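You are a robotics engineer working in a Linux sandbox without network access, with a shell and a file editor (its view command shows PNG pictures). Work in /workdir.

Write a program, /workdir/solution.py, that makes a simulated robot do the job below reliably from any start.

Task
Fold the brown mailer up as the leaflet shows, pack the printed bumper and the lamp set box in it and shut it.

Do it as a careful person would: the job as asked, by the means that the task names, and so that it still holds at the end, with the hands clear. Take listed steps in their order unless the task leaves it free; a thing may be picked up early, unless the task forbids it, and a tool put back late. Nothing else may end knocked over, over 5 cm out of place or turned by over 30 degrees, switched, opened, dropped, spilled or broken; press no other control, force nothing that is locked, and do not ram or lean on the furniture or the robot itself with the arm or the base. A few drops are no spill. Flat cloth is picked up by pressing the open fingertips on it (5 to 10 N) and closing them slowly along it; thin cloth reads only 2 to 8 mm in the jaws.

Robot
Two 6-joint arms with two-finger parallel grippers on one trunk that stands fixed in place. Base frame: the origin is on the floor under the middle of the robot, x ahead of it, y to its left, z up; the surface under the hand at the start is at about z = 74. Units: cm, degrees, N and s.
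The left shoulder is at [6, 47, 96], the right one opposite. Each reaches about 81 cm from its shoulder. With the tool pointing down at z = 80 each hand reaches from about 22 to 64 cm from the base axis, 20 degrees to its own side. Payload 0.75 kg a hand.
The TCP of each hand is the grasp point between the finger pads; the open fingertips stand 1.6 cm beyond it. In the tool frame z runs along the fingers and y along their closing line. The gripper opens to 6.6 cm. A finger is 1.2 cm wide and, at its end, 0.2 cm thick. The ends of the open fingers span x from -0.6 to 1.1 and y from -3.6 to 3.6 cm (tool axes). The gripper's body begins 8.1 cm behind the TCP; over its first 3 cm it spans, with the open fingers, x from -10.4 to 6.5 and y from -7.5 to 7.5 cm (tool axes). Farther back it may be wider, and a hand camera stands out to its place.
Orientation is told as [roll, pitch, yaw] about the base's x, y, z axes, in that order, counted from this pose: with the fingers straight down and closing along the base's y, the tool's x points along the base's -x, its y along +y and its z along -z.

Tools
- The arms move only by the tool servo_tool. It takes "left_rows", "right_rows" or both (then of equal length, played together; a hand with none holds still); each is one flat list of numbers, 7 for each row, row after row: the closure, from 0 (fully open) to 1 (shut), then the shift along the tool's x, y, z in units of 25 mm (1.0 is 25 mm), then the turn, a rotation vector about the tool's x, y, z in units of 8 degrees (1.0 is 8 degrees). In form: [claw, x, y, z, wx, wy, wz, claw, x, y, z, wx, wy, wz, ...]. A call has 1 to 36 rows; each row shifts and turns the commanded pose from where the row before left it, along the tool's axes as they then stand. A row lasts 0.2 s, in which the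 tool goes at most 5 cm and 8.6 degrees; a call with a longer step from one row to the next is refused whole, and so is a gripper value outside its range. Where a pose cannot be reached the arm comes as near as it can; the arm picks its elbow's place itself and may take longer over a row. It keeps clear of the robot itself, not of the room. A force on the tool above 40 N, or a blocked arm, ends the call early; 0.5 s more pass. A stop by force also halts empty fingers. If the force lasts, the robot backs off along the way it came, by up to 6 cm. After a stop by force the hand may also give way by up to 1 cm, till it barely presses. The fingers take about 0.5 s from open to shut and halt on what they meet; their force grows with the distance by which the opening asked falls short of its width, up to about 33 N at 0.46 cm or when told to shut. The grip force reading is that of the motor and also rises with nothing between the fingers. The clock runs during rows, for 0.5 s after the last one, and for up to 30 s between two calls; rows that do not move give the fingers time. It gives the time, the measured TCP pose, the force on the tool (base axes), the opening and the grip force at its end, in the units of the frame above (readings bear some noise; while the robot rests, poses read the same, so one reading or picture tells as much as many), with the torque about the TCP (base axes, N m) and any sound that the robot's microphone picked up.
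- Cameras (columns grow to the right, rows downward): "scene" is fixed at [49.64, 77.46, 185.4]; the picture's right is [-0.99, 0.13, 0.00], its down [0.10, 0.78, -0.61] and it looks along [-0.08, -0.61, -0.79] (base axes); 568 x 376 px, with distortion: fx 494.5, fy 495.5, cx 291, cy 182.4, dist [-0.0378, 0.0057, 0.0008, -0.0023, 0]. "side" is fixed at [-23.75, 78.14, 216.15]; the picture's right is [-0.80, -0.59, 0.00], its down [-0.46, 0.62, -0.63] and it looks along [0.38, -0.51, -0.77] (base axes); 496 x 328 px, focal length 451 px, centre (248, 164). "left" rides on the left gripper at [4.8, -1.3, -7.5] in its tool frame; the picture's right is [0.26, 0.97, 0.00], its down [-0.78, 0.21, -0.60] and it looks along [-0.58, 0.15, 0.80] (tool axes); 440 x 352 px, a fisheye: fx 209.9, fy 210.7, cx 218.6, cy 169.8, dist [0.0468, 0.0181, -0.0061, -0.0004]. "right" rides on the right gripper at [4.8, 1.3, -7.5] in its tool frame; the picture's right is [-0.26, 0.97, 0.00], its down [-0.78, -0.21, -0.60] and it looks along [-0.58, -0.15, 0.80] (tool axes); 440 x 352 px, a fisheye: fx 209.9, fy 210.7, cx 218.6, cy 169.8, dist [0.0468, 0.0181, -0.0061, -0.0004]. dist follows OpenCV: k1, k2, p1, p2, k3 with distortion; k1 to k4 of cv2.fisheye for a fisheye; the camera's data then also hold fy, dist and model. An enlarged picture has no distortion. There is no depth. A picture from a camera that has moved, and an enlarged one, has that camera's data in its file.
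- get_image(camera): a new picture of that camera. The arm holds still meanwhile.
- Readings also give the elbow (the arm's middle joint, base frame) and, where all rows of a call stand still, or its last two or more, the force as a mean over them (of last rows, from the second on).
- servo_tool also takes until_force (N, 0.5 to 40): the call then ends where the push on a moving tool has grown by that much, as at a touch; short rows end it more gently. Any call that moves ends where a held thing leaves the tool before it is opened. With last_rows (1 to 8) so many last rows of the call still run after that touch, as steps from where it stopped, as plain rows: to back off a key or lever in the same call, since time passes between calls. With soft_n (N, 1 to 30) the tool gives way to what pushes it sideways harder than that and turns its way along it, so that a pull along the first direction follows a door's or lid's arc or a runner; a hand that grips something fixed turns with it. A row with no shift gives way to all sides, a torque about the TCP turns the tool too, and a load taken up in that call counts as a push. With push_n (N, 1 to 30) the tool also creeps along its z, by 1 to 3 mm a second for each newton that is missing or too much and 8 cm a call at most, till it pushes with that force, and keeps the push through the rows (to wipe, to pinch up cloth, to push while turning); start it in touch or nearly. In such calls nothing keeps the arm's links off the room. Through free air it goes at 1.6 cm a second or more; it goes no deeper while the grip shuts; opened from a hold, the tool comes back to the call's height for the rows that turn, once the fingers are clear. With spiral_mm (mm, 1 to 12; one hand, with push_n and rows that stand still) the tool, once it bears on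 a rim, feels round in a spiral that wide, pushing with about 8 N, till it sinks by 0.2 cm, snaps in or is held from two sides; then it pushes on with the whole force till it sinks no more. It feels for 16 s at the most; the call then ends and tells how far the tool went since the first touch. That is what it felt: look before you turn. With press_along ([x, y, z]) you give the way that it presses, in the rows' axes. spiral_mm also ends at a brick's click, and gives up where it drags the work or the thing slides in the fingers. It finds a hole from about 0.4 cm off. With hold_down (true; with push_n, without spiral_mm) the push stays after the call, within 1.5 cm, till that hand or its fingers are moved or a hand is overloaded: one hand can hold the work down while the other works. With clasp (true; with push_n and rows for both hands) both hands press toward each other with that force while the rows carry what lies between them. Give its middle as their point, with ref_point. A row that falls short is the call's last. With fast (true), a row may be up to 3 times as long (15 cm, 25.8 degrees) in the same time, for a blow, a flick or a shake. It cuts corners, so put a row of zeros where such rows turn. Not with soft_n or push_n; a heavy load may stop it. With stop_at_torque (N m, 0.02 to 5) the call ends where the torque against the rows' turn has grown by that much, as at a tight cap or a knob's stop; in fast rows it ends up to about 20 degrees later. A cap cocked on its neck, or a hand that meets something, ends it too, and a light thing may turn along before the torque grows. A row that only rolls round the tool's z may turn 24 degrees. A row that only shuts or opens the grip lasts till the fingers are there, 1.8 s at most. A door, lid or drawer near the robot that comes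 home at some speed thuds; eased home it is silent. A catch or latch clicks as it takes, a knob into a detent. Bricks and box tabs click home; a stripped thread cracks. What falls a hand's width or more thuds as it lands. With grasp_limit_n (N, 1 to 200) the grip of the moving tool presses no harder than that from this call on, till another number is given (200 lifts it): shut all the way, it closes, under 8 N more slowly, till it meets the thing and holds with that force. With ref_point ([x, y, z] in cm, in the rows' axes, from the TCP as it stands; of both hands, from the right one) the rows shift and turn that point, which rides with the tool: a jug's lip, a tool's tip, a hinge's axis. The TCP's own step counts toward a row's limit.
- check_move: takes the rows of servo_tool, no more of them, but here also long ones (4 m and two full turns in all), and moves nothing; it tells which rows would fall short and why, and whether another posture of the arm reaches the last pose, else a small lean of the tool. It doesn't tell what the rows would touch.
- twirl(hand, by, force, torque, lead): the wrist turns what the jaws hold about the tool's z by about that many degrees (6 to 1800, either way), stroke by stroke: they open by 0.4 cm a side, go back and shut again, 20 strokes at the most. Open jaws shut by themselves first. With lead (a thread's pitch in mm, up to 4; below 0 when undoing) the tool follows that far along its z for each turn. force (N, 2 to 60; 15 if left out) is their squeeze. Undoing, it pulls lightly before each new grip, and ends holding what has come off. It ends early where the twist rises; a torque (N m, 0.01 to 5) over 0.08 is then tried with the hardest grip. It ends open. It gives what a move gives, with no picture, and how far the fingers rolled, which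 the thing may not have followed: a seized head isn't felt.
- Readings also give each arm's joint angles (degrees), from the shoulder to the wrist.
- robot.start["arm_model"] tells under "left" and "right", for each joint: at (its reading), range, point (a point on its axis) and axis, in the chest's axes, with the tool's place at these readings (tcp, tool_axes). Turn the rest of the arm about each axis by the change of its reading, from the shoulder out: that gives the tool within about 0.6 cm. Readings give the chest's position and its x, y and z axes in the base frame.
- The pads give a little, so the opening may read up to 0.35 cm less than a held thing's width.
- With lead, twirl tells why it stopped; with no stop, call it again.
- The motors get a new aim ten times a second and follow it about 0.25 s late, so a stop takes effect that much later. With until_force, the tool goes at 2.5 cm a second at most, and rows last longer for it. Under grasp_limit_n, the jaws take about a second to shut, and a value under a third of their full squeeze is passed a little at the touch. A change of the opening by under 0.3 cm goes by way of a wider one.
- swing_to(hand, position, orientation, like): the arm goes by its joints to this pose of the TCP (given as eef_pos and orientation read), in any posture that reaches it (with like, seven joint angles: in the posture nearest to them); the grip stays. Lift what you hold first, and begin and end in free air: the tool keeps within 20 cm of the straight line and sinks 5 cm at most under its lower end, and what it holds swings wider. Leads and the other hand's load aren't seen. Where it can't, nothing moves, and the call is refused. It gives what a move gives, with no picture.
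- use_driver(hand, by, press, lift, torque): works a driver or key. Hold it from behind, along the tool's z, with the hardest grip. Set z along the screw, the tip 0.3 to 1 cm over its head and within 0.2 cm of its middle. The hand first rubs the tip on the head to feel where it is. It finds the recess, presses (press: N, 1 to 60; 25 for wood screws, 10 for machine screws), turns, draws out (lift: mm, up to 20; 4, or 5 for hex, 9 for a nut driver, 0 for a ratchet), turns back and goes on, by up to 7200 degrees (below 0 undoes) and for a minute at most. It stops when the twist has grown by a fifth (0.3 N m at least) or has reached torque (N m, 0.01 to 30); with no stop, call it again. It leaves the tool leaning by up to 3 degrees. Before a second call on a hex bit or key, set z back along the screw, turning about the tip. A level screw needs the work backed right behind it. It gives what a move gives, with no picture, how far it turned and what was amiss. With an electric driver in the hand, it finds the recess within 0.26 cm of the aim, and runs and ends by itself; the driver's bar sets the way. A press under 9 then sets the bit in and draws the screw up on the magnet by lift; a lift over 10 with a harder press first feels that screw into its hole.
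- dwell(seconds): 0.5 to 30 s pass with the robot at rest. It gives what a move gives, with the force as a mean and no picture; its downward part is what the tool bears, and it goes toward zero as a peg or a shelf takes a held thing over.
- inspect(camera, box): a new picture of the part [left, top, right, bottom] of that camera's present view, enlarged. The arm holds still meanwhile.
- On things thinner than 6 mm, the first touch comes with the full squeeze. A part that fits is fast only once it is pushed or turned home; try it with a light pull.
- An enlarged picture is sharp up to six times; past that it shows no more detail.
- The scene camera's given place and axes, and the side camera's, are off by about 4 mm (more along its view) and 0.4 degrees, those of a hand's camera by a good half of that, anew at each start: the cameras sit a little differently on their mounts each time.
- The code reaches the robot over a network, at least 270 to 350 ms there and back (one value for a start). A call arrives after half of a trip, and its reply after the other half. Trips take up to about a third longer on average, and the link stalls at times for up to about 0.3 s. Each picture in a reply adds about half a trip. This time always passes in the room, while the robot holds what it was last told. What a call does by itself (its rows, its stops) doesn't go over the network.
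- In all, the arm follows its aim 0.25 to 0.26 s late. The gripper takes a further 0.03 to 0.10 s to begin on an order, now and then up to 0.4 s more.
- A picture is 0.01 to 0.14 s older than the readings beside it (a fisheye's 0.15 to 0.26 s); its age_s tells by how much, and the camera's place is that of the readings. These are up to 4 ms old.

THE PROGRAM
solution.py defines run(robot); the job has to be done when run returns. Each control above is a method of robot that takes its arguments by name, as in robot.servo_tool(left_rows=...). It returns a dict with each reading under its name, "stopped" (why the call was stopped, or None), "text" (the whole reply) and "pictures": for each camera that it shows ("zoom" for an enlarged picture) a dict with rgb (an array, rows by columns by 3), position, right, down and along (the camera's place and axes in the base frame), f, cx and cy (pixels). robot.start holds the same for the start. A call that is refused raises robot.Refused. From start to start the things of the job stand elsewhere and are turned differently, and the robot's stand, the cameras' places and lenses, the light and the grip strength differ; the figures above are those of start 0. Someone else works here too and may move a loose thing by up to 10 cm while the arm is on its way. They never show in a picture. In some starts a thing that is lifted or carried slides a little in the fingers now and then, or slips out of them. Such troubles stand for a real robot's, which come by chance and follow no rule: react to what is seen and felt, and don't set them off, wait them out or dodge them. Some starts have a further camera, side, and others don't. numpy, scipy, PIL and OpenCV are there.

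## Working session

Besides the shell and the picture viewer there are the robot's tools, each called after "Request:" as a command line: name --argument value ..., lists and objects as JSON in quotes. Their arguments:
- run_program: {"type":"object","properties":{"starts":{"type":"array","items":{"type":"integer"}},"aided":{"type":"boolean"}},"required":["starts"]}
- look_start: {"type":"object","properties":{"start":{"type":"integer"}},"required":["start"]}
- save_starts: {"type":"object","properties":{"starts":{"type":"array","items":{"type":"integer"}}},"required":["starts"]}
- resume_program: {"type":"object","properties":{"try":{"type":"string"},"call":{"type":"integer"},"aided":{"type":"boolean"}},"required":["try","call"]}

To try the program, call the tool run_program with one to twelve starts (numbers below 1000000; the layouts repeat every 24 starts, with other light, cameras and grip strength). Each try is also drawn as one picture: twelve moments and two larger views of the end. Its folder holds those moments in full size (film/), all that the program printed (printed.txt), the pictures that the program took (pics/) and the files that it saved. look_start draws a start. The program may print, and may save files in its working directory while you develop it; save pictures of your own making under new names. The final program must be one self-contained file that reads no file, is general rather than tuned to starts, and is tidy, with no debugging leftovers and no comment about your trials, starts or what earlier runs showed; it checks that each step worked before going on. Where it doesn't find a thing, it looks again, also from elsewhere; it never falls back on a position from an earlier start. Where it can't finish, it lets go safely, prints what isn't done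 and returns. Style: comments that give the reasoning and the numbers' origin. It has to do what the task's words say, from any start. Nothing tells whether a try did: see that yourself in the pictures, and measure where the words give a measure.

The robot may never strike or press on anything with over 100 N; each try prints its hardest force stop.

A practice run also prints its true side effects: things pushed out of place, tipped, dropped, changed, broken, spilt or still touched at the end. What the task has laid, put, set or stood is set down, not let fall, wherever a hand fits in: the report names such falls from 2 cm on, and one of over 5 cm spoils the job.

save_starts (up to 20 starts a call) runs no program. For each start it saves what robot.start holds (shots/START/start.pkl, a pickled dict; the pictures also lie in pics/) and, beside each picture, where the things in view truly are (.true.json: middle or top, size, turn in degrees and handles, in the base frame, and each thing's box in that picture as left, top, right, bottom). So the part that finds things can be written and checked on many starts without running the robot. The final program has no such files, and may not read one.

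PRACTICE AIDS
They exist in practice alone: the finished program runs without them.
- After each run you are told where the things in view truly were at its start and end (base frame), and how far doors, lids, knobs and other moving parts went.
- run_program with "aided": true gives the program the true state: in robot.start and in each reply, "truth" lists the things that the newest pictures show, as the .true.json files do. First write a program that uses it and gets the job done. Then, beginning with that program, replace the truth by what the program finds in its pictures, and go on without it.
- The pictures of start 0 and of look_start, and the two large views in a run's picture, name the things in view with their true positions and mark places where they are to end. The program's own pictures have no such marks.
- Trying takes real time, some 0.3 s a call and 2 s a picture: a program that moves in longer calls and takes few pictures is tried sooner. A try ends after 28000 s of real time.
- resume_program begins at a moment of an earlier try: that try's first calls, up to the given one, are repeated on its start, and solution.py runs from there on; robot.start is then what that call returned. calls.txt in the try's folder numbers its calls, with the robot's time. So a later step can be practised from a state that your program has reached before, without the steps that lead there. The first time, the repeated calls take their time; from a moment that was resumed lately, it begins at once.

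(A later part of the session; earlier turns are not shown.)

```bash
cd /workdir; head -5 runs/004_start13/printed.txt; cat > dev/mont.py <<'E'
import cv2,glob,sys,numpy as np
# usage: mont.py out cols scale files...
out,cols,sc=sys.argv[1],int(sys.argv[2]),float(sys.argv[3])
fs=[f for p in sys.argv[4:] for f in sorted(glob.glob(p))]
ims=[]
for f in fs:
    im=cv2.imread(f); im=cv2.resize(im,None,fx=sc,fy=sc,interpolation=cv2.INTER_AREA if sc<1 else cv2.INTER_CUBIC)
    cv2.putText(im,f.split('/')[-1][:-4],(3,14),0,0.5,(0,255,255),1); ims.append(im)
H=max(i.shape[0] for i in ims);W=max(i.shape[1] for i in ims)
rows=(len(ims)+cols-1)//cols
M=np.zeros((rows*H,cols*W,3),np.uint8)
for k,i in enumerate(ims): M[k//cols*H:k//cols*H+i.shape[0],k%cols*W:k%cols*W+i.shape[1]]=i
cv2.imwrite(out,M); print(len(ims),M.shape)
E
python3 dev/mont.py /tmp/a.png 2 1 'runs/004_start13/pics/*zoom.png'; python3 -c "
import cv2,numpy as np
i=cv2.imread('/tmp/a.png'); cv2.imwrite('/tmp/a.png',(255*(i/255.)**0.6).astype(np.uint8))"
```

```text
left [40, 35, 100] [0, 0, 0] -> [39.88, 34.8, 100.29] [-0.5, -0.1, 0.1] [3.0, -2.5, 6.4] 3.2 None 1.36 []
clock: 3.2
left_eef_pos: [39.88, 34.8, 100.29]
left_orientation: [-0.5, -0.1, 0.1]
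left_contact_force: [3.0, -2.5, 6.4]
8 (1508, 1136, 3)
```

View /tmp/a.png

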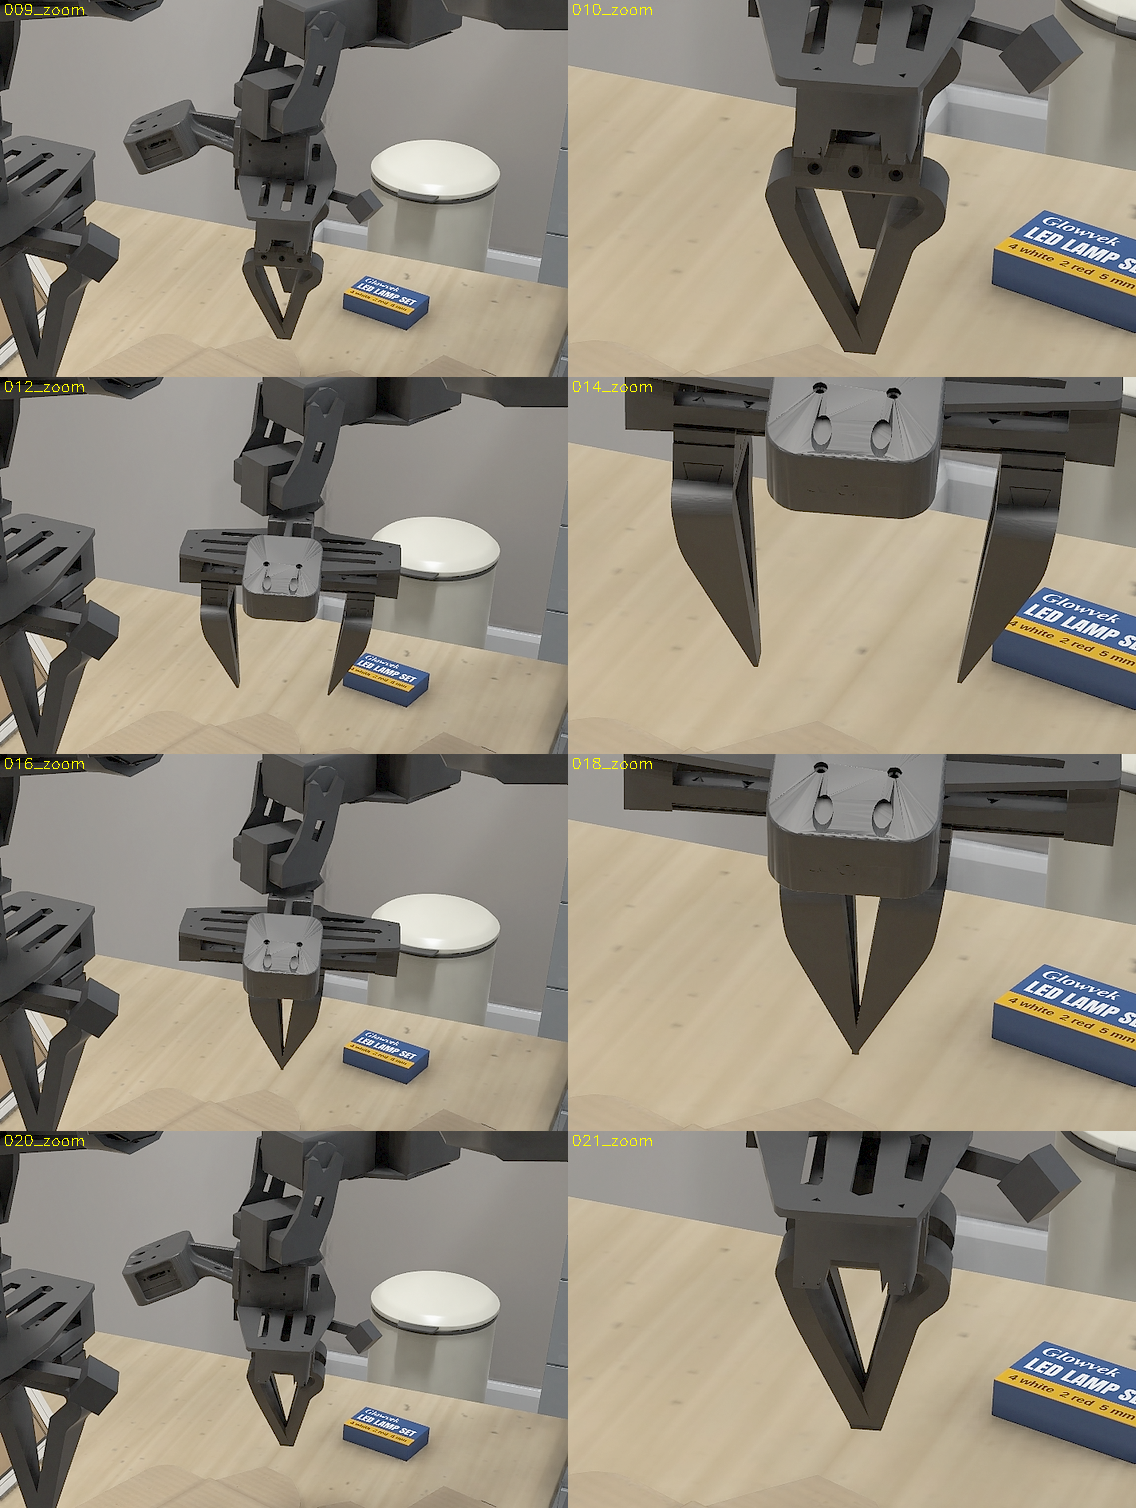

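```bash
cd /workdir; cat > dev/p2.py <<'E'
import numpy as np, pickle, time, cv2
from scipy.spatial.transform import Rotation as Rot
R0=np.diag([-1.,1,-1])
def ori(o): return Rot.from_euler('xyz',o,degrees=True).as_matrix()@R0
def rows(p0,R0_,p1,R1,claw,n):
    out=[];p=p0;R=R0_
    w=Rot.from_matrix(R0_.T@R1).as_rotvec()
    for i in range(1,n+1):
        pn=p0+(p1-p0)*i/n; Rn=R0_@Rot.from_rotvec(w*i/n).as_matrix()
        out+=[claw,*(R.T@(pn-p)/2.5),*(np.degrees(w/n)/8)]
        p,R=pn,Rn
    return [float(x) for x in out]
def run(robot):
    s=robot.start
    cmd={h:(np.array(s[h+'_eef_pos']),ori(s[h+'_orientation'])) for h in('left','right')}
    def go(h,p,R,claw,n,**k):
        r=robot.servo_tool(**{h+'_rows':rows(*cmd[h],np.array(p,float),R,claw,n)},**k)
        cmd[h]=(np.array(p,float),R)
        return r
    out=[]
    def zoom(cam,p,half,r):
        c=s['pictures'][cam];d=np.array(p)-c['position'];z=d@c['along']
        u=c['cx']+c['f']*(d@c['right'])/z;v=c['cy']+c['f']*(d@c['down'])/z;w=half*c['f']/z
        q=robot.inspect(camera=cam,box=[int(u-1.5*w),int(v-w),int(u+1.5*w),int(v+w)])
        out.append((q['pictures']['zoom'],r['right_eef_pos'],r['right_orientation'],r['right_width']))
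    go('left',[30,70,100],ori([0,0,0]),0,20)
    P=np.array([40,-3,82.])
    d=P-s['pictures']['scene']['position'];d/=np.linalg.norm(d)
    z=np.array([0,0,-1.]);z-=d*(z@d);z/=np.linalg.norm(z)
    for k,claw in ((0,0),(1,0),(1,1),(1,0.5),(0,1)):
        if k==0: y=-d;x=np.cross(y,z)
        else: x=d;y=np.cross(z,x)
        R=np.c_[x,y,z]
        r=go('right',P,R,claw,18)
        r=go('right',P,R,claw,3)
        print(r['right_eef_pos'],r['right_width'],r['right_contact_force'])
        zoom('scene',P-9*z,13,r)
        zoom('scene',P-3*z,6,r)
        robot.get_image(camera='right')
    pickle.dump(out,open('out.pkl','wb'))
E
cp dev/p2.py solution.py
```

```text
(no output)
```

Request:
run_program --starts '[13]'

```text
start 13: the program ran to its end; ended at 43 s after 26 calls; force stops 0; side effects: none; picture: runs/005_start13/film.png
truly, at the start (base frame, cm): brown mailer middle [32.1, 2.6, 74.1], turned -110.0 degrees; printed bumper middle [33.8, 30.9, 74.8], turned 129.0 degrees; brown mailer inside top [32.5, 2.5, 74.3], turned -110.0 degrees; lamp set box middle [36.5, -24.6, 74.9], turned 167.0 degrees; brown mailer right outer wall middle [28.1, -8.4, 74.1], turned to -0.0 degrees (shut 90.0, open 0.0); brown mailer right wall top middle [27.0, -11.5, 74.1], turned to -0.0 degrees (shut 90.0, open 0.0); brown mailer right inner wall middle [25.9, -14.4, 74.1], turned to -0.0 degrees (shut 90.0, open 0.0); brown mailer left front ear middle [28.3, 15.4, 74.1], turned to -0.0 degrees (shut 90.0, open 0.0); brown mailer right front ear middle [21.0, -4.8, 74.1], turned to -0.0 degrees (shut 90.0, open 0.0); brown mailer front wall middle [24.6, 5.4, 74.1], turned to 0.0 degrees (shut 90.0, open 0.0); brown mailer right back ear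 middle [35.9, -10.2, 74.1], turned to 0.0 degrees (shut 90.0, open 0.0); brown mailer left outer wall middle [36.1, 13.7, 74.1], turned to -0.0 degrees (shut 90.0, open 0.0); brown mailer left wall top middle [37.2, 16.7, 74.1], turned to -0.0 degrees (shut 90.0, open 0.0); brown mailer back wall middle [39.7, -0.1, 74.1], turned to -0.0 degrees (shut 90.0, open 0.0); brown mailer left inner wall middle [38.3, 19.7, 74.1], turned to -0.0 degrees (shut 90.0, open 0.0); brown mailer right lid wing middle [43.8, -12.0, 74.1], turned to 0.0 degrees (shut 90.0, open 0.0)
truly, at the end (base frame, cm): brown mailer middle [32.1, 2.6, 74.1], turned -110.0 degrees; printed bumper middle [33.8, 30.9, 74.8], turned 129.0 degrees; brown mailer inside top [32.5, 2.5, 74.3], turned -110.0 degrees; lamp set box middle [36.5, -24.6, 74.9], turned 167.0 degrees; brown mailer back wall middle [39.7, -0.1, 74.1], turned to -0.0 degrees (shut 90.0, open 0.0); brown mailer lid middle [47.1, -2.8, 74.1], turned to -0.0 degrees (shut 90.0, open 0.0); brown mailer right back ear middle [35.9, -10.2, 74.1], turned to 0.0 degrees (shut 90.0, open 0.0); brown mailer right lid wing middle [43.8, -12.0, 74.1], turned to 0.0 degrees (shut 90.0, open 0.0); brown mailer right outer wall middle [28.1, -8.4, 74.1], turned to -0.0 degrees (shut 90.0, open 0.0); brown mailer left back ear middle [43.2, 10.0, 74.1], turned to 0.0 degrees (shut 90.0, open 0.0); brown mailer left lid wing middle [50.5, 6.4, 74.1], turned to 0.0 degrees (shut 90.0, open 0.0); brown mailer tuck flap middle [54.2, -5.4, 74.1], turned to -0.0 degrees (shut 90.0, open 0.0); brown mailer right wall top middle [27.0, -11.5, 74.1], turned to -0.0 degrees (shut 90.0, open 0.0); brown mailer left outer wall middle [36.1, 13.7, 74.1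], turned to -0.0 degrees (shut 90.0, open 0.0); brown mailer front wall middle [24.6, 5.4, 74.1], turned to 0.0 degrees (shut 90.0, open 0.0); brown mailer right inner wall middle [25.9, -14.4, 74.1], turned to -0.0 degrees (shut 90.0, open 0.0)
truly, parts that move: brown mailer right outer wall turns from 90 (shut) to 0 (open) degrees: -0 at the start, -0 to -0 on the way, -0 at the end; brown mailer right wall top turns from 90 (shut) to 0 (open) degrees: -0 at the start, -0 to -0 on the way, -0 at the end; brown mailer right inner wall turns from 90 (shut) to 0 (open) degrees: -0 at the start, -0 to -0 on the way, -0 at the end; brown mailer left front ear turns from 90 (shut) to 0 (open) degrees: -0 at the start, -0 to -0 on the way, -0 at the end; brown mailer right front ear turns from 90 (shut) to 0 (open) degrees: -0 at the start, -0 to -0 on the way, -0 at the end; brown mailer front wall turns from 90 (shut) to 0 (open) degrees: 0 at the start, 0 to 0 on the way, 0 at the end; brown mailer right back ear turns from 90 (shut) to 0 (open) degrees: 0 at the start, 0 to 0 on the way, 0 at the end; brown mailer left outer wall turns from 90 (shut) to 0 (open) degrees: -0 at the start, -0 to -0 on the way, -0 at the end
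[39.71, -2.85, 82.45] 6.61 [-10.9, -9.7, 3.6]
[39.97, -2.84, 82.33] 6.61 [0.3, -0.2, 3.5]
[39.97, -2.8, 82.28] 0.0 [-4.7, -5.1, 2.2]
[39.98, -2.87, 82.19] 3.28 [-3.5, -3.3, 2.5]
[39.98, -2.88, 82.19] 0.0 [-6.7, -6.1, 1.0]
```

```bash
cd /workdir; cat > /tmp/h.py <<'E'
import pickle,cv2,numpy as np
from scipy.spatial.transform import Rotation as Rot
R0=np.diag([-1.,1,-1])
def ori(o): return Rot.from_euler('xyz',o,degrees=True).as_matrix()@R0
out=pickle.load(open('runs/005_start13/out.pkl','rb'))
def rect(k,ax,ext,ppc):
    c,p,o,w=out[k];R=ori(o)
    a=np.arange(ext[0],ext[1],1/ppc);b=np.arange(ext[2],ext[3],1/ppc)
    A,B=np.meshgrid(a,b)
    P=np.array(p)+A[...,None]*R[:,ax]+B[...,None]*R[:,2]-c['position']
    z=P@c['along'];u=c['cx']+c['f']*(P@c['right'])/z;v=c['cy']+c['f']*(P@c['down'])/z
    im=cv2.remap((255*(c['rgb'][:,:,::-1]/255.)**0.55).astype(np.uint8),u.astype('f4'),v.astype('f4'),cv2.INTER_CUBIC)
    st=2 if ppc<30 else 1
    for x in range(ext[0],ext[1]):
        if x%st==0:
            X=int((x-ext[0])*ppc);im[:,X]=im[:,X]*0.6+np.array([0,0,100]);cv2.putText(im,str(x),(X+1,10),0,0.35,(0,255,255))
    for x in range(ext[2],ext[3]):
        if x%st==0:
            X=int((x-ext[2])*ppc);im[X]=im[X]*0.6+np.array([0,0,100]);cv2.putText(im,str(x),(0,X),0,0.35,(0,255,255))
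    return im
a=np.hstack([rect(0,0,(-14,10,-22,4),20),rect(2,1,(-10,10,-22,4),20),rect(4,1,(-10,10,-22,4),20)])
b=np.hstack([rect(1,0,(-5,5,-9,3),40),rect(3,1,(-7,7,-9,3),40),rect(5,1,(-4,4,-9,3),40)])
cv2.imwrite('/tmp/a.png',np.vstack([a,b]))
E
python3 /tmp/h.py; python3 dev/mont.py /tmp/b.png 3 1 'runs/005_start13/pics/0[012][1-9]_right.png' 'runs/005_start13/pics/0[12]0_right.png'
```

```text
4 (704, 1320, 3)
```

View /tmp/a.png

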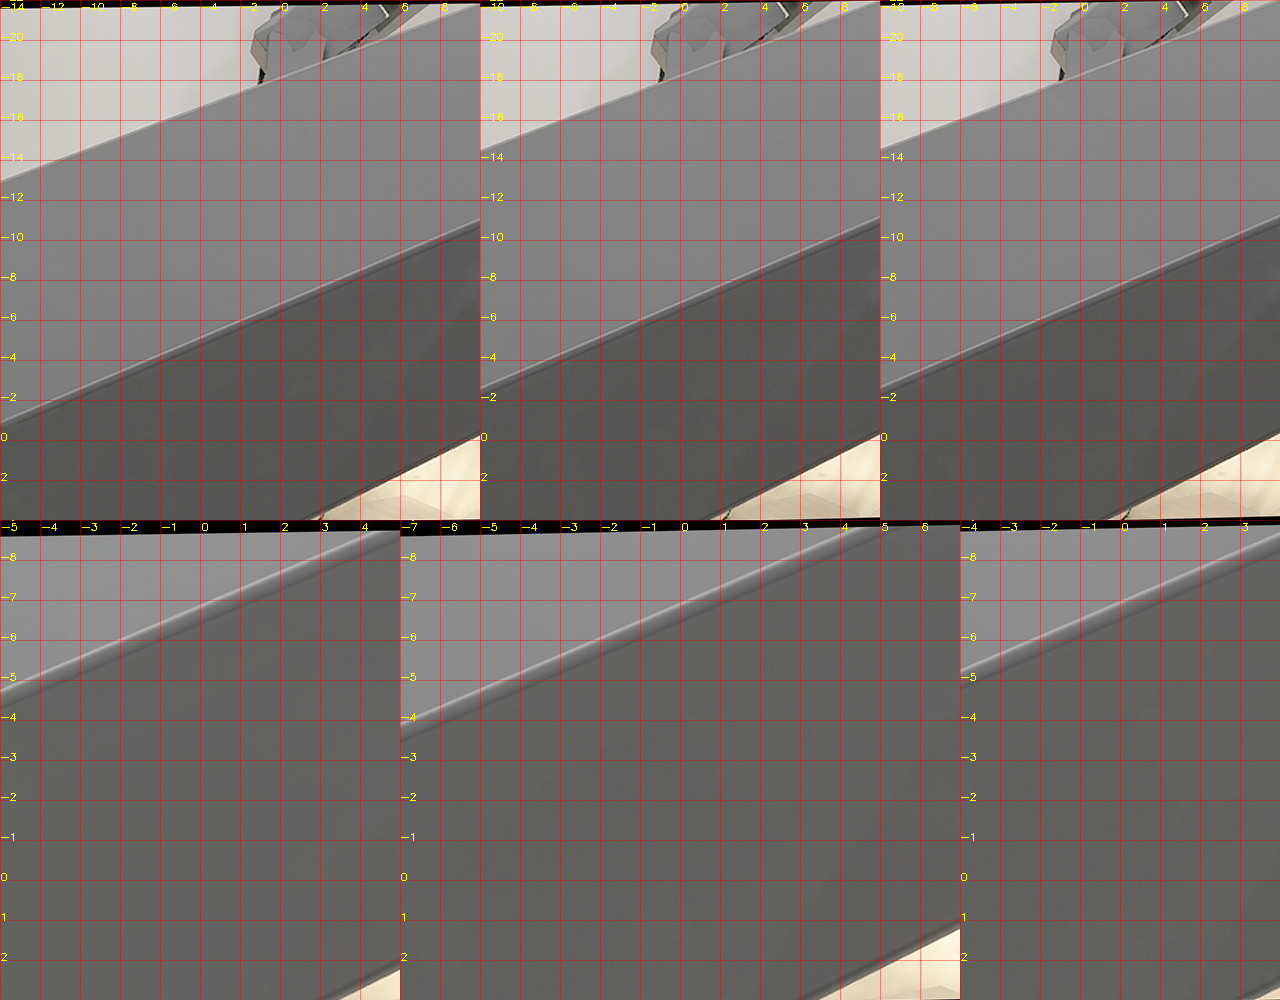

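View /tmp/b.png

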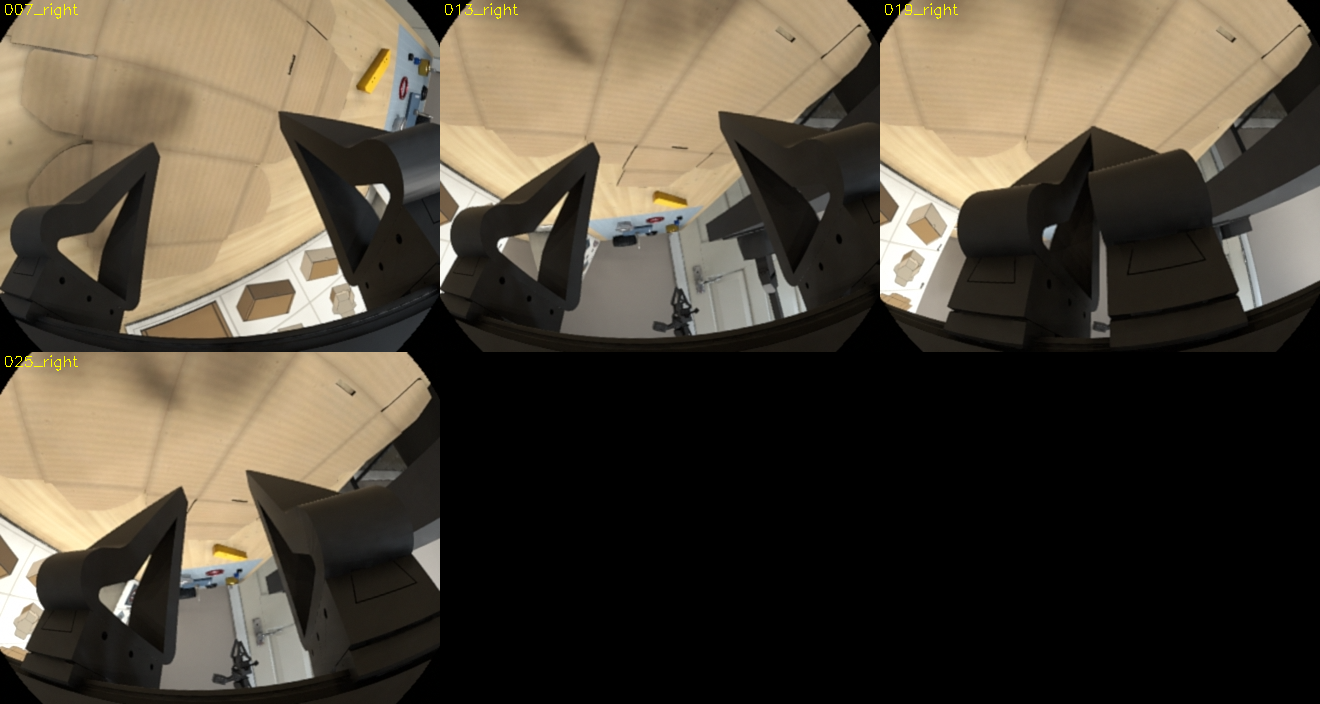

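```bash
cd /workdir; sed -i "s/go('left',\[30,70,100\]/go('left',[48,42,105]/" dev/p2.py; cp dev/p2.py solution.py
```

```text
(no output)
```

Request:
run_program --starts '[13]'

```text
start 13: the program ran to its end; ended at 43 s after 26 calls; force stops 0; side effects: none; picture: runs/006_start13/film.png
truly, at the start (base frame, cm): brown mailer middle [32.1, 2.6, 74.1], turned -110.0 degrees; printed bumper middle [33.8, 30.9, 74.8], turned 129.0 degrees; brown mailer inside top [32.5, 2.5, 74.3], turned -110.0 degrees; lamp set box middle [36.5, -24.6, 74.9], turned 167.0 degrees; brown mailer right outer wall middle [28.1, -8.4, 74.1], turned to -0.0 degrees (shut 90.0, open 0.0); brown mailer right wall top middle [27.0, -11.5, 74.1], turned to -0.0 degrees (shut 90.0, open 0.0); brown mailer right inner wall middle [25.9, -14.4, 74.1], turned to -0.0 degrees (shut 90.0, open 0.0); brown mailer left front ear middle [28.3, 15.4, 74.1], turned to -0.0 degrees (shut 90.0, open 0.0); brown mailer right front ear middle [21.0, -4.8, 74.1], turned to -0.0 degrees (shut 90.0, open 0.0); brown mailer front wall middle [24.6, 5.4, 74.1], turned to 0.0 degrees (shut 90.0, open 0.0); brown mailer right back ear middle [35.9, -10.2, 74.1], turned to 0.0 degrees (shut 90.0, open 0.0); brown mailer left outer wall middle [36.1, 13.7, 74.1], turned to -0.0 degrees (shut 90.0, open 0.0); brown mailer left wall top middle [37.2, 16.7, 74.1], turned to -0.0 degrees (shut 90.0, open 0.0); brown mailer back wall middle [39.7, -0.1, 74.1], turned to -0.0 degrees (shut 90.0, open 0.0); brown mailer left inner wall middle [38.3, 19.7, 74.1], turned to -0.0 degrees (shut 90.0, open 0.0); brown mailer right lid wing middle [43.8, -12.0, 74.1], turned to 0.0 degrees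 (shut 90.0, open 0.0)
truly, at the end (base frame, cm): brown mailer middle [32.1, 2.6, 74.1], turned -110.0 degrees; printed bumper middle [33.8, 30.9, 74.8], turned 129.0 degrees; brown mailer inside top [32.5, 2.5, 74.3], turned -110.0 degrees; lamp set box middle [36.5, -24.6, 74.9], turned 167.0 degrees; brown mailer back wall middle [39.7, -0.1, 74.1], turned to -0.0 degrees (shut 90.0, open 0.0); brown mailer lid middle [47.1, -2.8, 74.1], turned to -0.0 degrees (shut 90.0, open 0.0); brown mailer right back ear middle [35.9, -10.2, 74.1], turned to 0.0 degrees (shut 90.0, open 0.0); brown mailer right lid wing middle [43.8, -12.0, 74.1], turned to 0.0 degrees (shut 90.0, open 0.0); brown mailer right outer wall middle [28.1, -8.4, 74.1], turned to -0.0 degrees (shut 90.0, open 0.0); brown mailer left back ear middle [43.2, 10.0, 74.1], turned to 0.0 degrees (shut 90.0, open 0.0); brown mailer left lid wing middle [50.5, 6.4, 74.1], turned to 0.0 degrees (shut 90.0, open 0.0); brown mailer tuck flap middle [54.2, -5.4, 74.1], turned to -0.0 degrees (shut 90.0, open 0.0); brown mailer right wall top middle [27.0, -11.5, 74.1], turned to -0.0 degrees (shut 90.0, open 0.0); brown mailer left outer wall middle [36.1, 13.7, 74.1], turned to -0.0 degrees (shut 90.0, open 0.0); brown mailer front wall middle [24.6, 5.4, 74.1], turned to 0.0 degrees (shut 90.0, open 0.0); brown mailer right inner wall middle [25.9, -14.4, 74.1], turned to -0.0 degrees (shut 90.0, open 0.0)
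truly, parts that move: brown mailer right outer wall turns from 90 (shut) to 0 (open) degrees: -0 at the start, -0 to -0 on the way, -0 at the end; brown mailer right wall top turns from 90 (shut) to 0 (open) degrees: -0 at the start, -0 to -0 on the way, -0 at the end; brown mailer right inner wall turns from 90 (shut) to 0 (open) degrees: -0 at the start, -0 to -0 on the way, -0 at the end; brown mailer left front ear turns from 90 (shut) to 0 (open) degrees: -0 at the start, -0 to -0 on the way, -0 at the end; brown mailer right front ear turns from 90 (shut) to 0 (open) degrees: -0 at the start, -0 to -0 on the way, -0 at the end; brown mailer front wall turns from 90 (shut) to 0 (open) degrees: 0 at the start, 0 to 0 on the way, 0 at the end; brown mailer right back ear turns from 90 (shut) to 0 (open) degrees: 0 at the start, 0 to 0 on the way, 0 at the end; brown mailer left outer wall turns from 90 (shut) to 0 (open) degrees: -0 at the start, -0 to -0 on the way, -0 at the end
[39.68, -2.88, 82.4] 6.61 [-10.6, -9.5, 3.8]
[39.89, -2.85, 82.37] 6.61 [-7.2, -5.2, 3.3]
[39.98, -2.86, 82.29] 0.0 [-4.0, -2.7, 1.5]
[40.0, -2.83, 82.26] 3.33 [-4.8, -3.7, 2.2]
[39.95, -2.83, 82.21] 0.0 [-3.8, -4.5, 2.2]
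```

```bash
cd /workdir; sed -i 's/005_start13/006_start13/' /tmp/h.py; python3 /tmp/h.py
```

```text
(no output)
```

View /tmp/a.png

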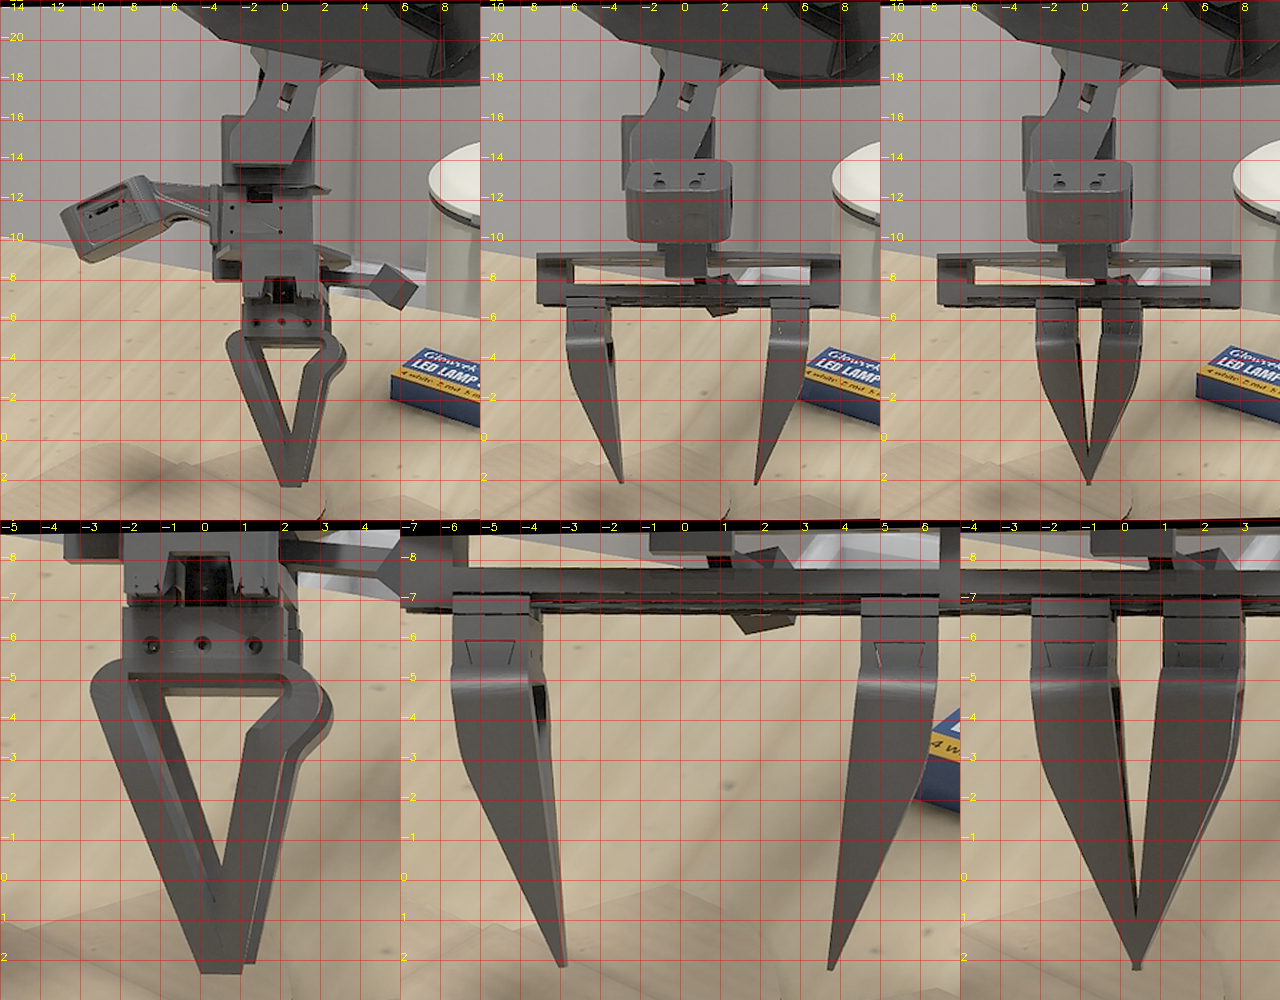

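```bash
cd /workdir
cat > dev/lib.py <<'E'
import numpy as np, cv2, pickle, time
from scipy.spatial.transform import Rotation as Rot
R0=np.diag([-1.,1,-1]); TIP=np.array([0.25,0,1.6]); ZT=74.0
def ori(o): return Rot.from_euler('xyz',o,degrees=True).as_matrix()@R0
def rz(a): return Rot.from_euler('z',a,degrees=True).as_matrix()
def unit(v): v=np.asarray(v,float); return v/np.linalg.norm(v)
def aim(lx,ly,yaz):
    """tool leaning: body displaced toward +X by lx deg and +Y by ly deg; closing line y toward azimuth yaz"""
    z=-unit([np.tan(np.radians(lx)),np.tan(np.radians(ly)),1])
    h=np.array([np.cos(np.radians(yaz)),np.sin(np.radians(yaz)),0])
    xh=np.cross(h,[0,0,-1.])
    y=unit(np.cross(z,xh)); return np.c_[np.cross(y,z),y,z]
SHORT={'front wall':'F','back wall':'B','lid':'lid','tuck flap':'tuck'}
for s_ in('left','right'):
    for a_,b_ in(('front ear','fe'),('back ear','be'),('outer wall','o'),('wall top','t'),('inner wall','i'),('lid wing','w')): SHORT[s_+' '+a_]=s_[0].upper()+b_
class Bot:
    def __init__(s,robot,state=None):
        s.r=robot; s.last=robot.start; s.log=open('log.txt','a'); s.ang={}; s.n=0
        s.cmd={h:s.read(h) for h in('left','right')}; s.claw={h:1-robot.start[h+'_width']/6.6 for h in s.cmd}
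        s.claw={h:float(np.clip(c,0,1)) for h,c in s.claw.items()}
        s.cams={k:v for k,v in robot.start.get('pictures',{}).items()}
        s.o=np.array([35,0,ZT]); s.a=0; s.truth(robot.start); s.tb=None
    def P(s,*a): print(*a,file=s.log,flush=True)
    def truth(s,r):
        tr=r.get('truth',[])
        if isinstance(tr,dict): tr=tr['things']
        s.things={t['name']:t for t in tr}
        for t in tr:
            n=t['name'].replace('brown mailer ','')
            if n in SHORT: s.ang[SHORT[n]]=round(t['now'])
            if t['name']=='brown mailer': s.true=(np.array(t['centre']),t['yaw']+90,t['tilt'])
    def sync(s): s.o=np.r_[s.true[0][:2],ZT]; s.a=s.true[1]
    def read(s,h):
        R=ori(s.last[h+'_orientation']); return np.array(s.last[h+'_eef_pos'])+R@TIP,R
    def W(s,p): return s.o+rz(s.a)@np.asarray(p,float)
    def B(s,p): return rz(-s.a)@(np.asarray(p,float)-s.o)
    def move(s,v=10,w=40,tag='',world=False,**k):
        """left=/right=[(tip,R or None,claw or None),...] in box frame"""
        paths={h:k.pop(h) for h in('left','right') if h in k}
        n=max(len(p) for p in paths.values()); seq={h:[] for h in paths}; cur={h:(*s.cmd[h],s.claw[h]) for h in paths}
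        for i in range(n):
            tg={};m=1
            for h,p in paths.items():
                q=list(p[min(i,len(p)-1)])+[None,None]; c=cur[h]
                tg[h]=(c[0] if q[0] is None else np.asarray(q[0],float) if world else s.W(q[0]),c[1] if q[1] is None else q[1] if world else rz(s.a)@q[1],c[2] if q[2] is None else q[2])
                m=max(m,np.linalg.norm(tg[h][0]-c[0])/(v*0.2),np.degrees(Rot.from_matrix(c[1].T@tg[h][1]).magnitude())/(w*0.2),abs(tg[h][2]-c[2])*2.5)
            m=int(np.ceil(m-1e-6))
            for h in paths:
                c,t=cur[h],tg[h]; rv=Rot.from_matrix(c[1].T@t[1]).as_rotvec()
                for j in range(1,m+1): seq[h].append((c[0]+(t[0]-c[0])*j/m,c[1]@Rot.from_rotvec(rv*j/m).as_matrix(),c[2]+(t[2]-c[2])*j/m))
                cur[h]=t
        N=len(next(iter(seq.values())))
        for a in range(0,N,36):
            args={}
            for h in paths:
                p,R=s.cmd[h]; rows=[]
                for pn,Rn,c in seq[h][a:a+36]:
                    rows+=[c,*(R.T@((pn-Rn@TIP)-(p-R@TIP))/2.5),*(np.degrees(Rot.from_matrix(R.T@Rn).as_rotvec())/8)]; p,R=pn,Rn
                args[h+'_rows']=[float(x) for x in rows]; s.cmd[h]=(p,R); s.claw[h]=c
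            r=s.r.servo_tool(**args,**k); s.last=r; s.n+=1; s.truth(r)
            s.status(tag,paths)
            if r['stopped'] or 'short' in r['text']:
                s.P('   STOP',r['stopped'],[l for l in r['text'].split('\n') if 'short' in l])
                if r['stopped']:
                    for h in paths: s.cmd[h]=s.read(h)
                    break
        return r
    def status(s,tag,hands):
        r=s.last; t=f"{s.n} {tag}"
        for h in hands:
            p,R=s.read(h)
            t+=f" |{h[0]} {np.round(s.B(p),2).tolist()} e{np.round(rz(-s.a)@(p-s.cmd[h][0]),2).tolist()} {np.degrees(Rot.from_matrix(R.T@s.cmd[h][1]).magnitude()):.1f}d F{np.round(rz(-s.a)@r[h+'_contact_force']).astype(int).tolist()} w{r[h+'_width']:.1f}"
        if hasattr(s,'true'): t+=f" |box {np.round(s.B(s.true[0]),1)[:2].tolist()} {s.true[1]-s.a:.0f} t{s.true[2]} "+' '.join(f'{k}{v}' for k,v in sorted(s.ang.items()) if abs(v)>1)
        for l in r['text'].split('\n'):
            if 'sound' in l or 'click' in l: t+=' ['+l+']'
        s.P(t)
    def zoom(s,cam,p,half,name=None):
        c=s.cams[cam];d=s.W(p)-c['position'];z=d@c['along']
        u=c['cx']+c['f']*(d@c['right'])/z;v=c['cy']+c['f']*(d@c['down'])/z;w=half*c['f']/z
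        H,Wd=c['rgb'].shape[:2]
        r=s.r.inspect(camera=cam,box=[int(max(0,u-1.5*w)),int(max(0,v-w)),int(min(Wd,u+1.5*w)),int(min(H,v+w))]); s.n+=1; s.truth(r)
        cv2.imwrite(f'z{s.n:03d}{name or ""}.png',r['pictures']['zoom']['rgb'][:,:,::-1]); return r['pictures']['zoom']
    def pic(s,cam,name=None):
        r=s.r.get_image(camera=cam); s.n+=1; s.truth(r); im=r['pictures'][cam]
        cv2.imwrite(f'z{s.n:03d}{name or ""}.png',im['rgb'][:,:,::-1]); return im
E
cat > dev/e1.py <<'E'
def run(robot):
    b=Bot(robot); b.sync()
    RL=aim(5,30,0); RR=aim(-40,-15,0)
    b.move(left=[((2,5,8),RL,1)],right=[((-12.5,-4,12),RR,1)],v=20,tag='app')
    b.move(left=[((2,5,1.5),)],right=[((-12.5,-4,1.5),)],tag='down')
    for z in(0.8,0.4,0,-0.4,-0.8):
        b.move(left=[((2,5,z),)],right=[((-12.5,-4,max(z,-0.4)),)],v=2,tag=f'z{z}')
    b.zoom('side',(-5,0,2),9); b.pic('right')
    for x in(-11.5,-11,-10.6,-10.3):
        b.move(right=[((x,-4,-0.3),)],v=2,tag=f'x{x}')
    b.zoom('side',(-5,0,2),9); b.pic('right')
    def arc(a,r=5.2): return (-5.15-r*np.cos(np.radians(a)),-4,r*np.sin(np.radians(a)))
    for a in(8,20,40,60):
        b.move(right=[(arc(a),)],v=3,tag=f'a{a}')
    b.zoom('side',(-5,0,2),9); b.pic('right')
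    for a in(90,110,130):
        b.move(right=[(arc(a,4.8),)],v=3,tag=f'a{a}')
        b.zoom('side',(-5,0,2),9); b.status('',[])
        b.move(right=[(arc(a-20,4.8),),(arc(a-40,4.8),),(arc(a-60,4.8),)],v=5,tag=f'back')
        b.zoom('side',(-5,0,2),9); b.status('',[])
E
cat > mk.sh <<'E'
cat dev/lib.py "$@" > solution.py
E
sh mk.sh dev/e1.py
```

```text
(no output)
```

Request:
run_program --starts '[7]' --aided true

```text
start 7: the program ran to its end; ended at 40 s after 33 calls; force stops 0; side effects: none; picture: runs/007_start7/film.png
truly, at the start (base frame, cm): brown mailer middle [35.4, 0.2, 74.1], turned -77.0 degrees; printed bumper middle [50.4, 33.4, 74.8], turned 136.0 degrees; brown mailer inside top [35.8, 0.2, 74.3], turned -77.0 degrees; lamp set box middle [35.5, -34.4, 74.9], turned -30.0 degrees; brown mailer left wall top middle [32.1, 14.8, 74.1], turned to -0.0 degrees (shut 90.0, open 0.0); brown mailer left inner wall middle [31.4, 17.8, 74.1], turned to -0.0 degrees (shut 90.0, open 0.0); brown mailer left outer wall middle [32.8, 11.6, 74.1], turned to -0.0 degrees (shut 90.0, open 0.0); brown mailer left front ear middle [25.3, 8.8, 74.1], turned to -0.0 degrees (shut 90.0, open 0.0); brown mailer left back ear middle [40.7, 12.4, 74.1], turned to 0.0 degrees (shut 90.0, open 0.0); brown mailer right front ear middle [30.1, -12.1, 74.1], turned to -0.0 degrees (shut 90.0, open 0.0); brown mailer right wall top middle [38.8, -14.4, 74.1], turned to -0.0 degrees (shut 90.0, open 0.0); brown mailer right outer wall middle [38.1, -11.3, 74.1], turned to -0.0 degrees (shut 90.0, open 0.0); brown mailer right inner wall middle [39.5, -17.5, 74.1], turned to -0.0 degrees (shut 90.0, open 0.0); brown mailer left lid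 wing middle [48.8, 13.3, 74.1], turned to 0.0 degrees (shut 90.0, open 0.0); brown mailer front wall middle [27.6, -1.6, 74.1], turned to 0.0 degrees (shut 90.0, open 0.0); brown mailer back wall middle [43.3, 2.0, 74.1], turned to -0.0 degrees (shut 90.0, open 0.0)
truly, at the end (base frame, cm): brown mailer middle [35.4, 0.2, 74.1], turned -77.0 degrees; printed bumper middle [50.4, 33.4, 74.8], turned 136.0 degrees; brown mailer inside top [35.8, 0.2, 74.3], turned -77.0 degrees; lamp set box middle [35.5, -34.4, 74.9], turned -30.0 degrees; brown mailer left outer wall middle [32.8, 11.6, 74.1], turned to -0.0 degrees (shut 90.0, open 0.0); brown mailer left back ear middle [40.7, 12.4, 74.1], turned to 0.0 degrees (shut 90.0, open 0.0); brown mailer left wall top middle [32.1, 14.8, 74.1], turned to -0.0 degrees (shut 90.0, open 0.0); brown mailer back wall middle [43.3, 2.0, 74.1], turned to -0.0 degrees (shut 90.0, open 0.0); brown mailer left front ear middle [25.3, 8.8, 74.1], turned to -0.0 degrees (shut 90.0, open 0.0); brown mailer left inner wall middle [31.4, 17.8, 74.1], turned to -0.0 degrees (shut 90.0, open 0.0); brown mailer front wall middle [27.6, -1.6, 74.1], turned to 0.0 degrees (shut 90.0, open 0.0); brown mailer left lid wing middle [48.8, 13.3, 74.1], turned to 0.0 degrees (shut 90.0, open 0.0); brown mailer lid middle [51.0, 3.7, 74.1], turned to -0.0 degrees (shut 90.0, open 0.0); brown mailer right front ear middle [30.1, -12.1, 74.1], turned to -0.0 degrees (shut 90.0, open 0.0); brown mailer right outer wall middle [38.1, -11.3, 74.1], turned to -0.0 degrees (shut 90.0, open 0.0); brown mailer right wall top middle [38.8, -14.4, 74.1], turned to -0.0 degrees (shut 90.0, open 0.0)
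truly, parts that move: brown mailer left wall top turns from 90 (shut) to 0 (open) degrees: -0 at the start, -0 to -0 on the way, -0 at the end; brown mailer left inner wall turns from 90 (shut) to 0 (open) degrees: -0 at the start, -0 to -0 on the way, -0 at the end; brown mailer left outer wall turns from 90 (shut) to 0 (open) degrees: -0 at the start, -0 to -0 on the way, -0 at the end; brown mailer left front ear turns from 90 (shut) to 0 (open) degrees: -0 at the start, -0 to -0 on the way, -0 at the end; brown mailer left back ear turns from 90 (shut) to 0 (open) degrees: 0 at the start, 0 to 0 on the way, 0 at the end; brown mailer right front ear turns from 90 (shut) to 0 (open) degrees: -0 at the start, -0 to -0 on the way, -0 at the end; brown mailer right wall top turns from 90 (shut) to 0 (open) degrees: -0 at the start, -0 to -0 on the way, -0 at the end; brown mailer right outer wall turns from 90 (shut) to 0 (open) degrees: -0 at the start, -0 to -0 on the way, -0 at the end
```

```bash
cd /workdir; d=$(ls -d runs/* | tail -1); cat $d/log.txt; python3 dev/mont.py /tmp/a.png 3 0.9 "$d/z*.png"
```

```text
1 app |l [1.66, 5.96, 10.6] e[-0.34, 0.96, 2.6] 7.2d F[-3, 5, 4] w0.6 |r [-11.41, -5.24, 15.52] e[1.09, -1.24, 3.52] 10.1d F[2, 2, 7] w0.6 |box [0.0, 0.0] 0 t0 
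   STOP None ['right hand out of reach, approached as far as the arm can: row 10 (row 10: joint 6 at its end (1 is at the shoulder); short by 1.0 cm and 3.0 degrees)']
2 down |l [1.82, 5.68, 9.66] e[-0.18, 0.68, 8.16] 7.2d F[1, -3, 7] w0.0 |r [-11.55, -5.13, 14.71] e[0.95, -1.13, 13.21] 10.8d F[-1, 1, 6] w0.0 |box [0.0, 0.0] 0 t0 
   STOP None ['right hand out of reach, approached as far as the arm can: row 1 (row 1: joint 6 at its end (1 is at the shoulder); short by 1.0 cm and 1.0 degrees)']
3 z0.8 |l [1.86, 5.64, 8.96] e[-0.14, 0.64, 8.16] 7.2d F[2, -3, 6] w0.0 |r [-11.47, -5.22, 14.2] e[1.03, -1.22, 13.4] 11.3d F[-1, 3, 6] w0.0 |box [0.0, 0.0] 0 t0 
4 z0.4 |l [1.79, 5.72, 8.53] e[-0.21, 0.72, 8.13] 7.1d F[1, -2, 6] w0.0 |r [-11.47, -5.25, 14.15] e[1.03, -1.25, 13.75] 11.4d F[0, 3, 6] w0.0 |box [0.0, 0.0] 0 t0 
   STOP None ['right hand out of reach, approached as far as the arm can: row 1 (row 1: joint 6 at its end (1 is at the shoulder); short by 0.5 cm and 1.0 degrees)']
5 z0 |l [1.82, 5.71, 8.17] e[-0.18, 0.71, 8.17] 7.1d F[1, -2, 6] w0.0 |r [-11.51, -5.31, 13.87] e[0.99, -1.31, 13.87] 11.2d F[1, 3, 6] w0.0 |box [0.0, 0.0] 0 t0 
6 z-0.4 |l [1.79, 5.74, 7.78] e[-0.21, 0.74, 8.18] 7.1d F[2, -3, 6] w0.0 |r [-11.49, -5.4, 13.42] e[1.01, -1.4, 13.82] 11.9d F[-3, 0, 4] w0.0 |box [0.0, 0.0] 0 t0 
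7 z-0.8 |l [1.81, 5.75, 7.34] e[-0.19, 0.75, 8.14] 7.1d F[2, -3, 6] w0.0 |r [-11.5, -5.43, 13.33] e[1.0, -1.43, 13.73] 11.9d F[-1, -2, 5] w0.0 |box [0.0, 0.0] 0 t0 
10 x-11.5 |r [-10.95, -5.6, 12.88] e[0.55, -1.6, 13.18] 12.1d F[-8, -12, 2] w0.0 |box [0.0, 0.0] 0 t0 
11 x-11 |r [-10.33, -5.65, 12.76] e[0.67, -1.65, 13.06] 11.9d F[-9, -11, 3] w0.0 |box [0.0, 0.0] 0 t0 
12 x-10.6 |r [-9.96, -5.5, 12.72] e[0.64, -1.5, 13.02] 11.9d F[-9, -10, 3] w0.0 |box [0.0, 0.0] 0 t0 
13 x-10.3 |r [-9.69, -5.42, 12.76] e[0.61, -1.42, 13.06] 11.9d F[-9, -10, 2] w0.0 |box [0.0, 0.0] 0 t0 
16 a8 |r [-9.75, -5.39, 12.79] e[0.55, -1.39, 12.07] 12.7d F[-4, -6, -6] w0.0 |box [0.0, 0.0] 0 t0 
17 a20 |r [-9.44, -5.3, 13.2] e[0.6, -1.3, 11.42] 13.1d F[-2, -2, -9] w0.0 |box [0.0, 0.0] 0 t0 
18 a40 |r [-8.56, -4.96, 14.52] e[0.58, -0.96, 11.18] 13.3d F[-1, -1, -10] w0.0 |box [0.0, 0.0] 0 t0 
19 a60 |r [-7.03, -4.57, 16.05] e[0.72, -0.57, 11.54] 12.8d F[-4, -4, -6] w0.0 |box [0.0, 0.0] 0 t0 
22 a90 |r [-4.37, -3.96, 17.38] e[0.78, 0.04, 12.58] 12.0d F[-10, -12, -2] w0.0 |box [0.0, 0.0] 0 t0 
23  |box [0.0, 0.0] 0 t0 
24 back |r [-8.24, -4.96, 14.29] e[1.07, -0.96, 11.89] 12.5d F[10, 14, -4] w0.0 |box [0.0, 0.0] 0 t0 
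25  |box [0.0, 0.0] 0 t0 
26 a110 |r [-2.8, -3.7, 16.93] e[0.71, 0.3, 12.42] 12.0d F[-12, -12, -1] w0.0 |box [0.0, 0.0] 0 t0 
27  |box [0.0, 0.0] 0 t0 
28 back |r [-6.98, -4.62, 15.3] e[1.25, -0.62, 11.63] 12.6d F[10, 14, -3] w0.0 |box [0.0, 0.0] 0 t0 
29  |box [0.0, 0.0] 0 t0 
30 a130 |r [-1.45, -3.73, 15.84] e[0.61, 0.27, 12.17] 11.9d F[-11, -11, 1] w0.0 |box [0.0, 0.0] 0 t0 
31  |box [0.0, 0.0] 0 t0 
32 back |r [-5.5, -4.27, 16.09] e[1.29, -0.27, 11.58] 12.3d F[11, 13, -4] w0.0 |box [0.0, 0.0] 0 t0 
33  |box [0.0, 0.0] 0 t0 
12 (1268, 1338, 3)
```

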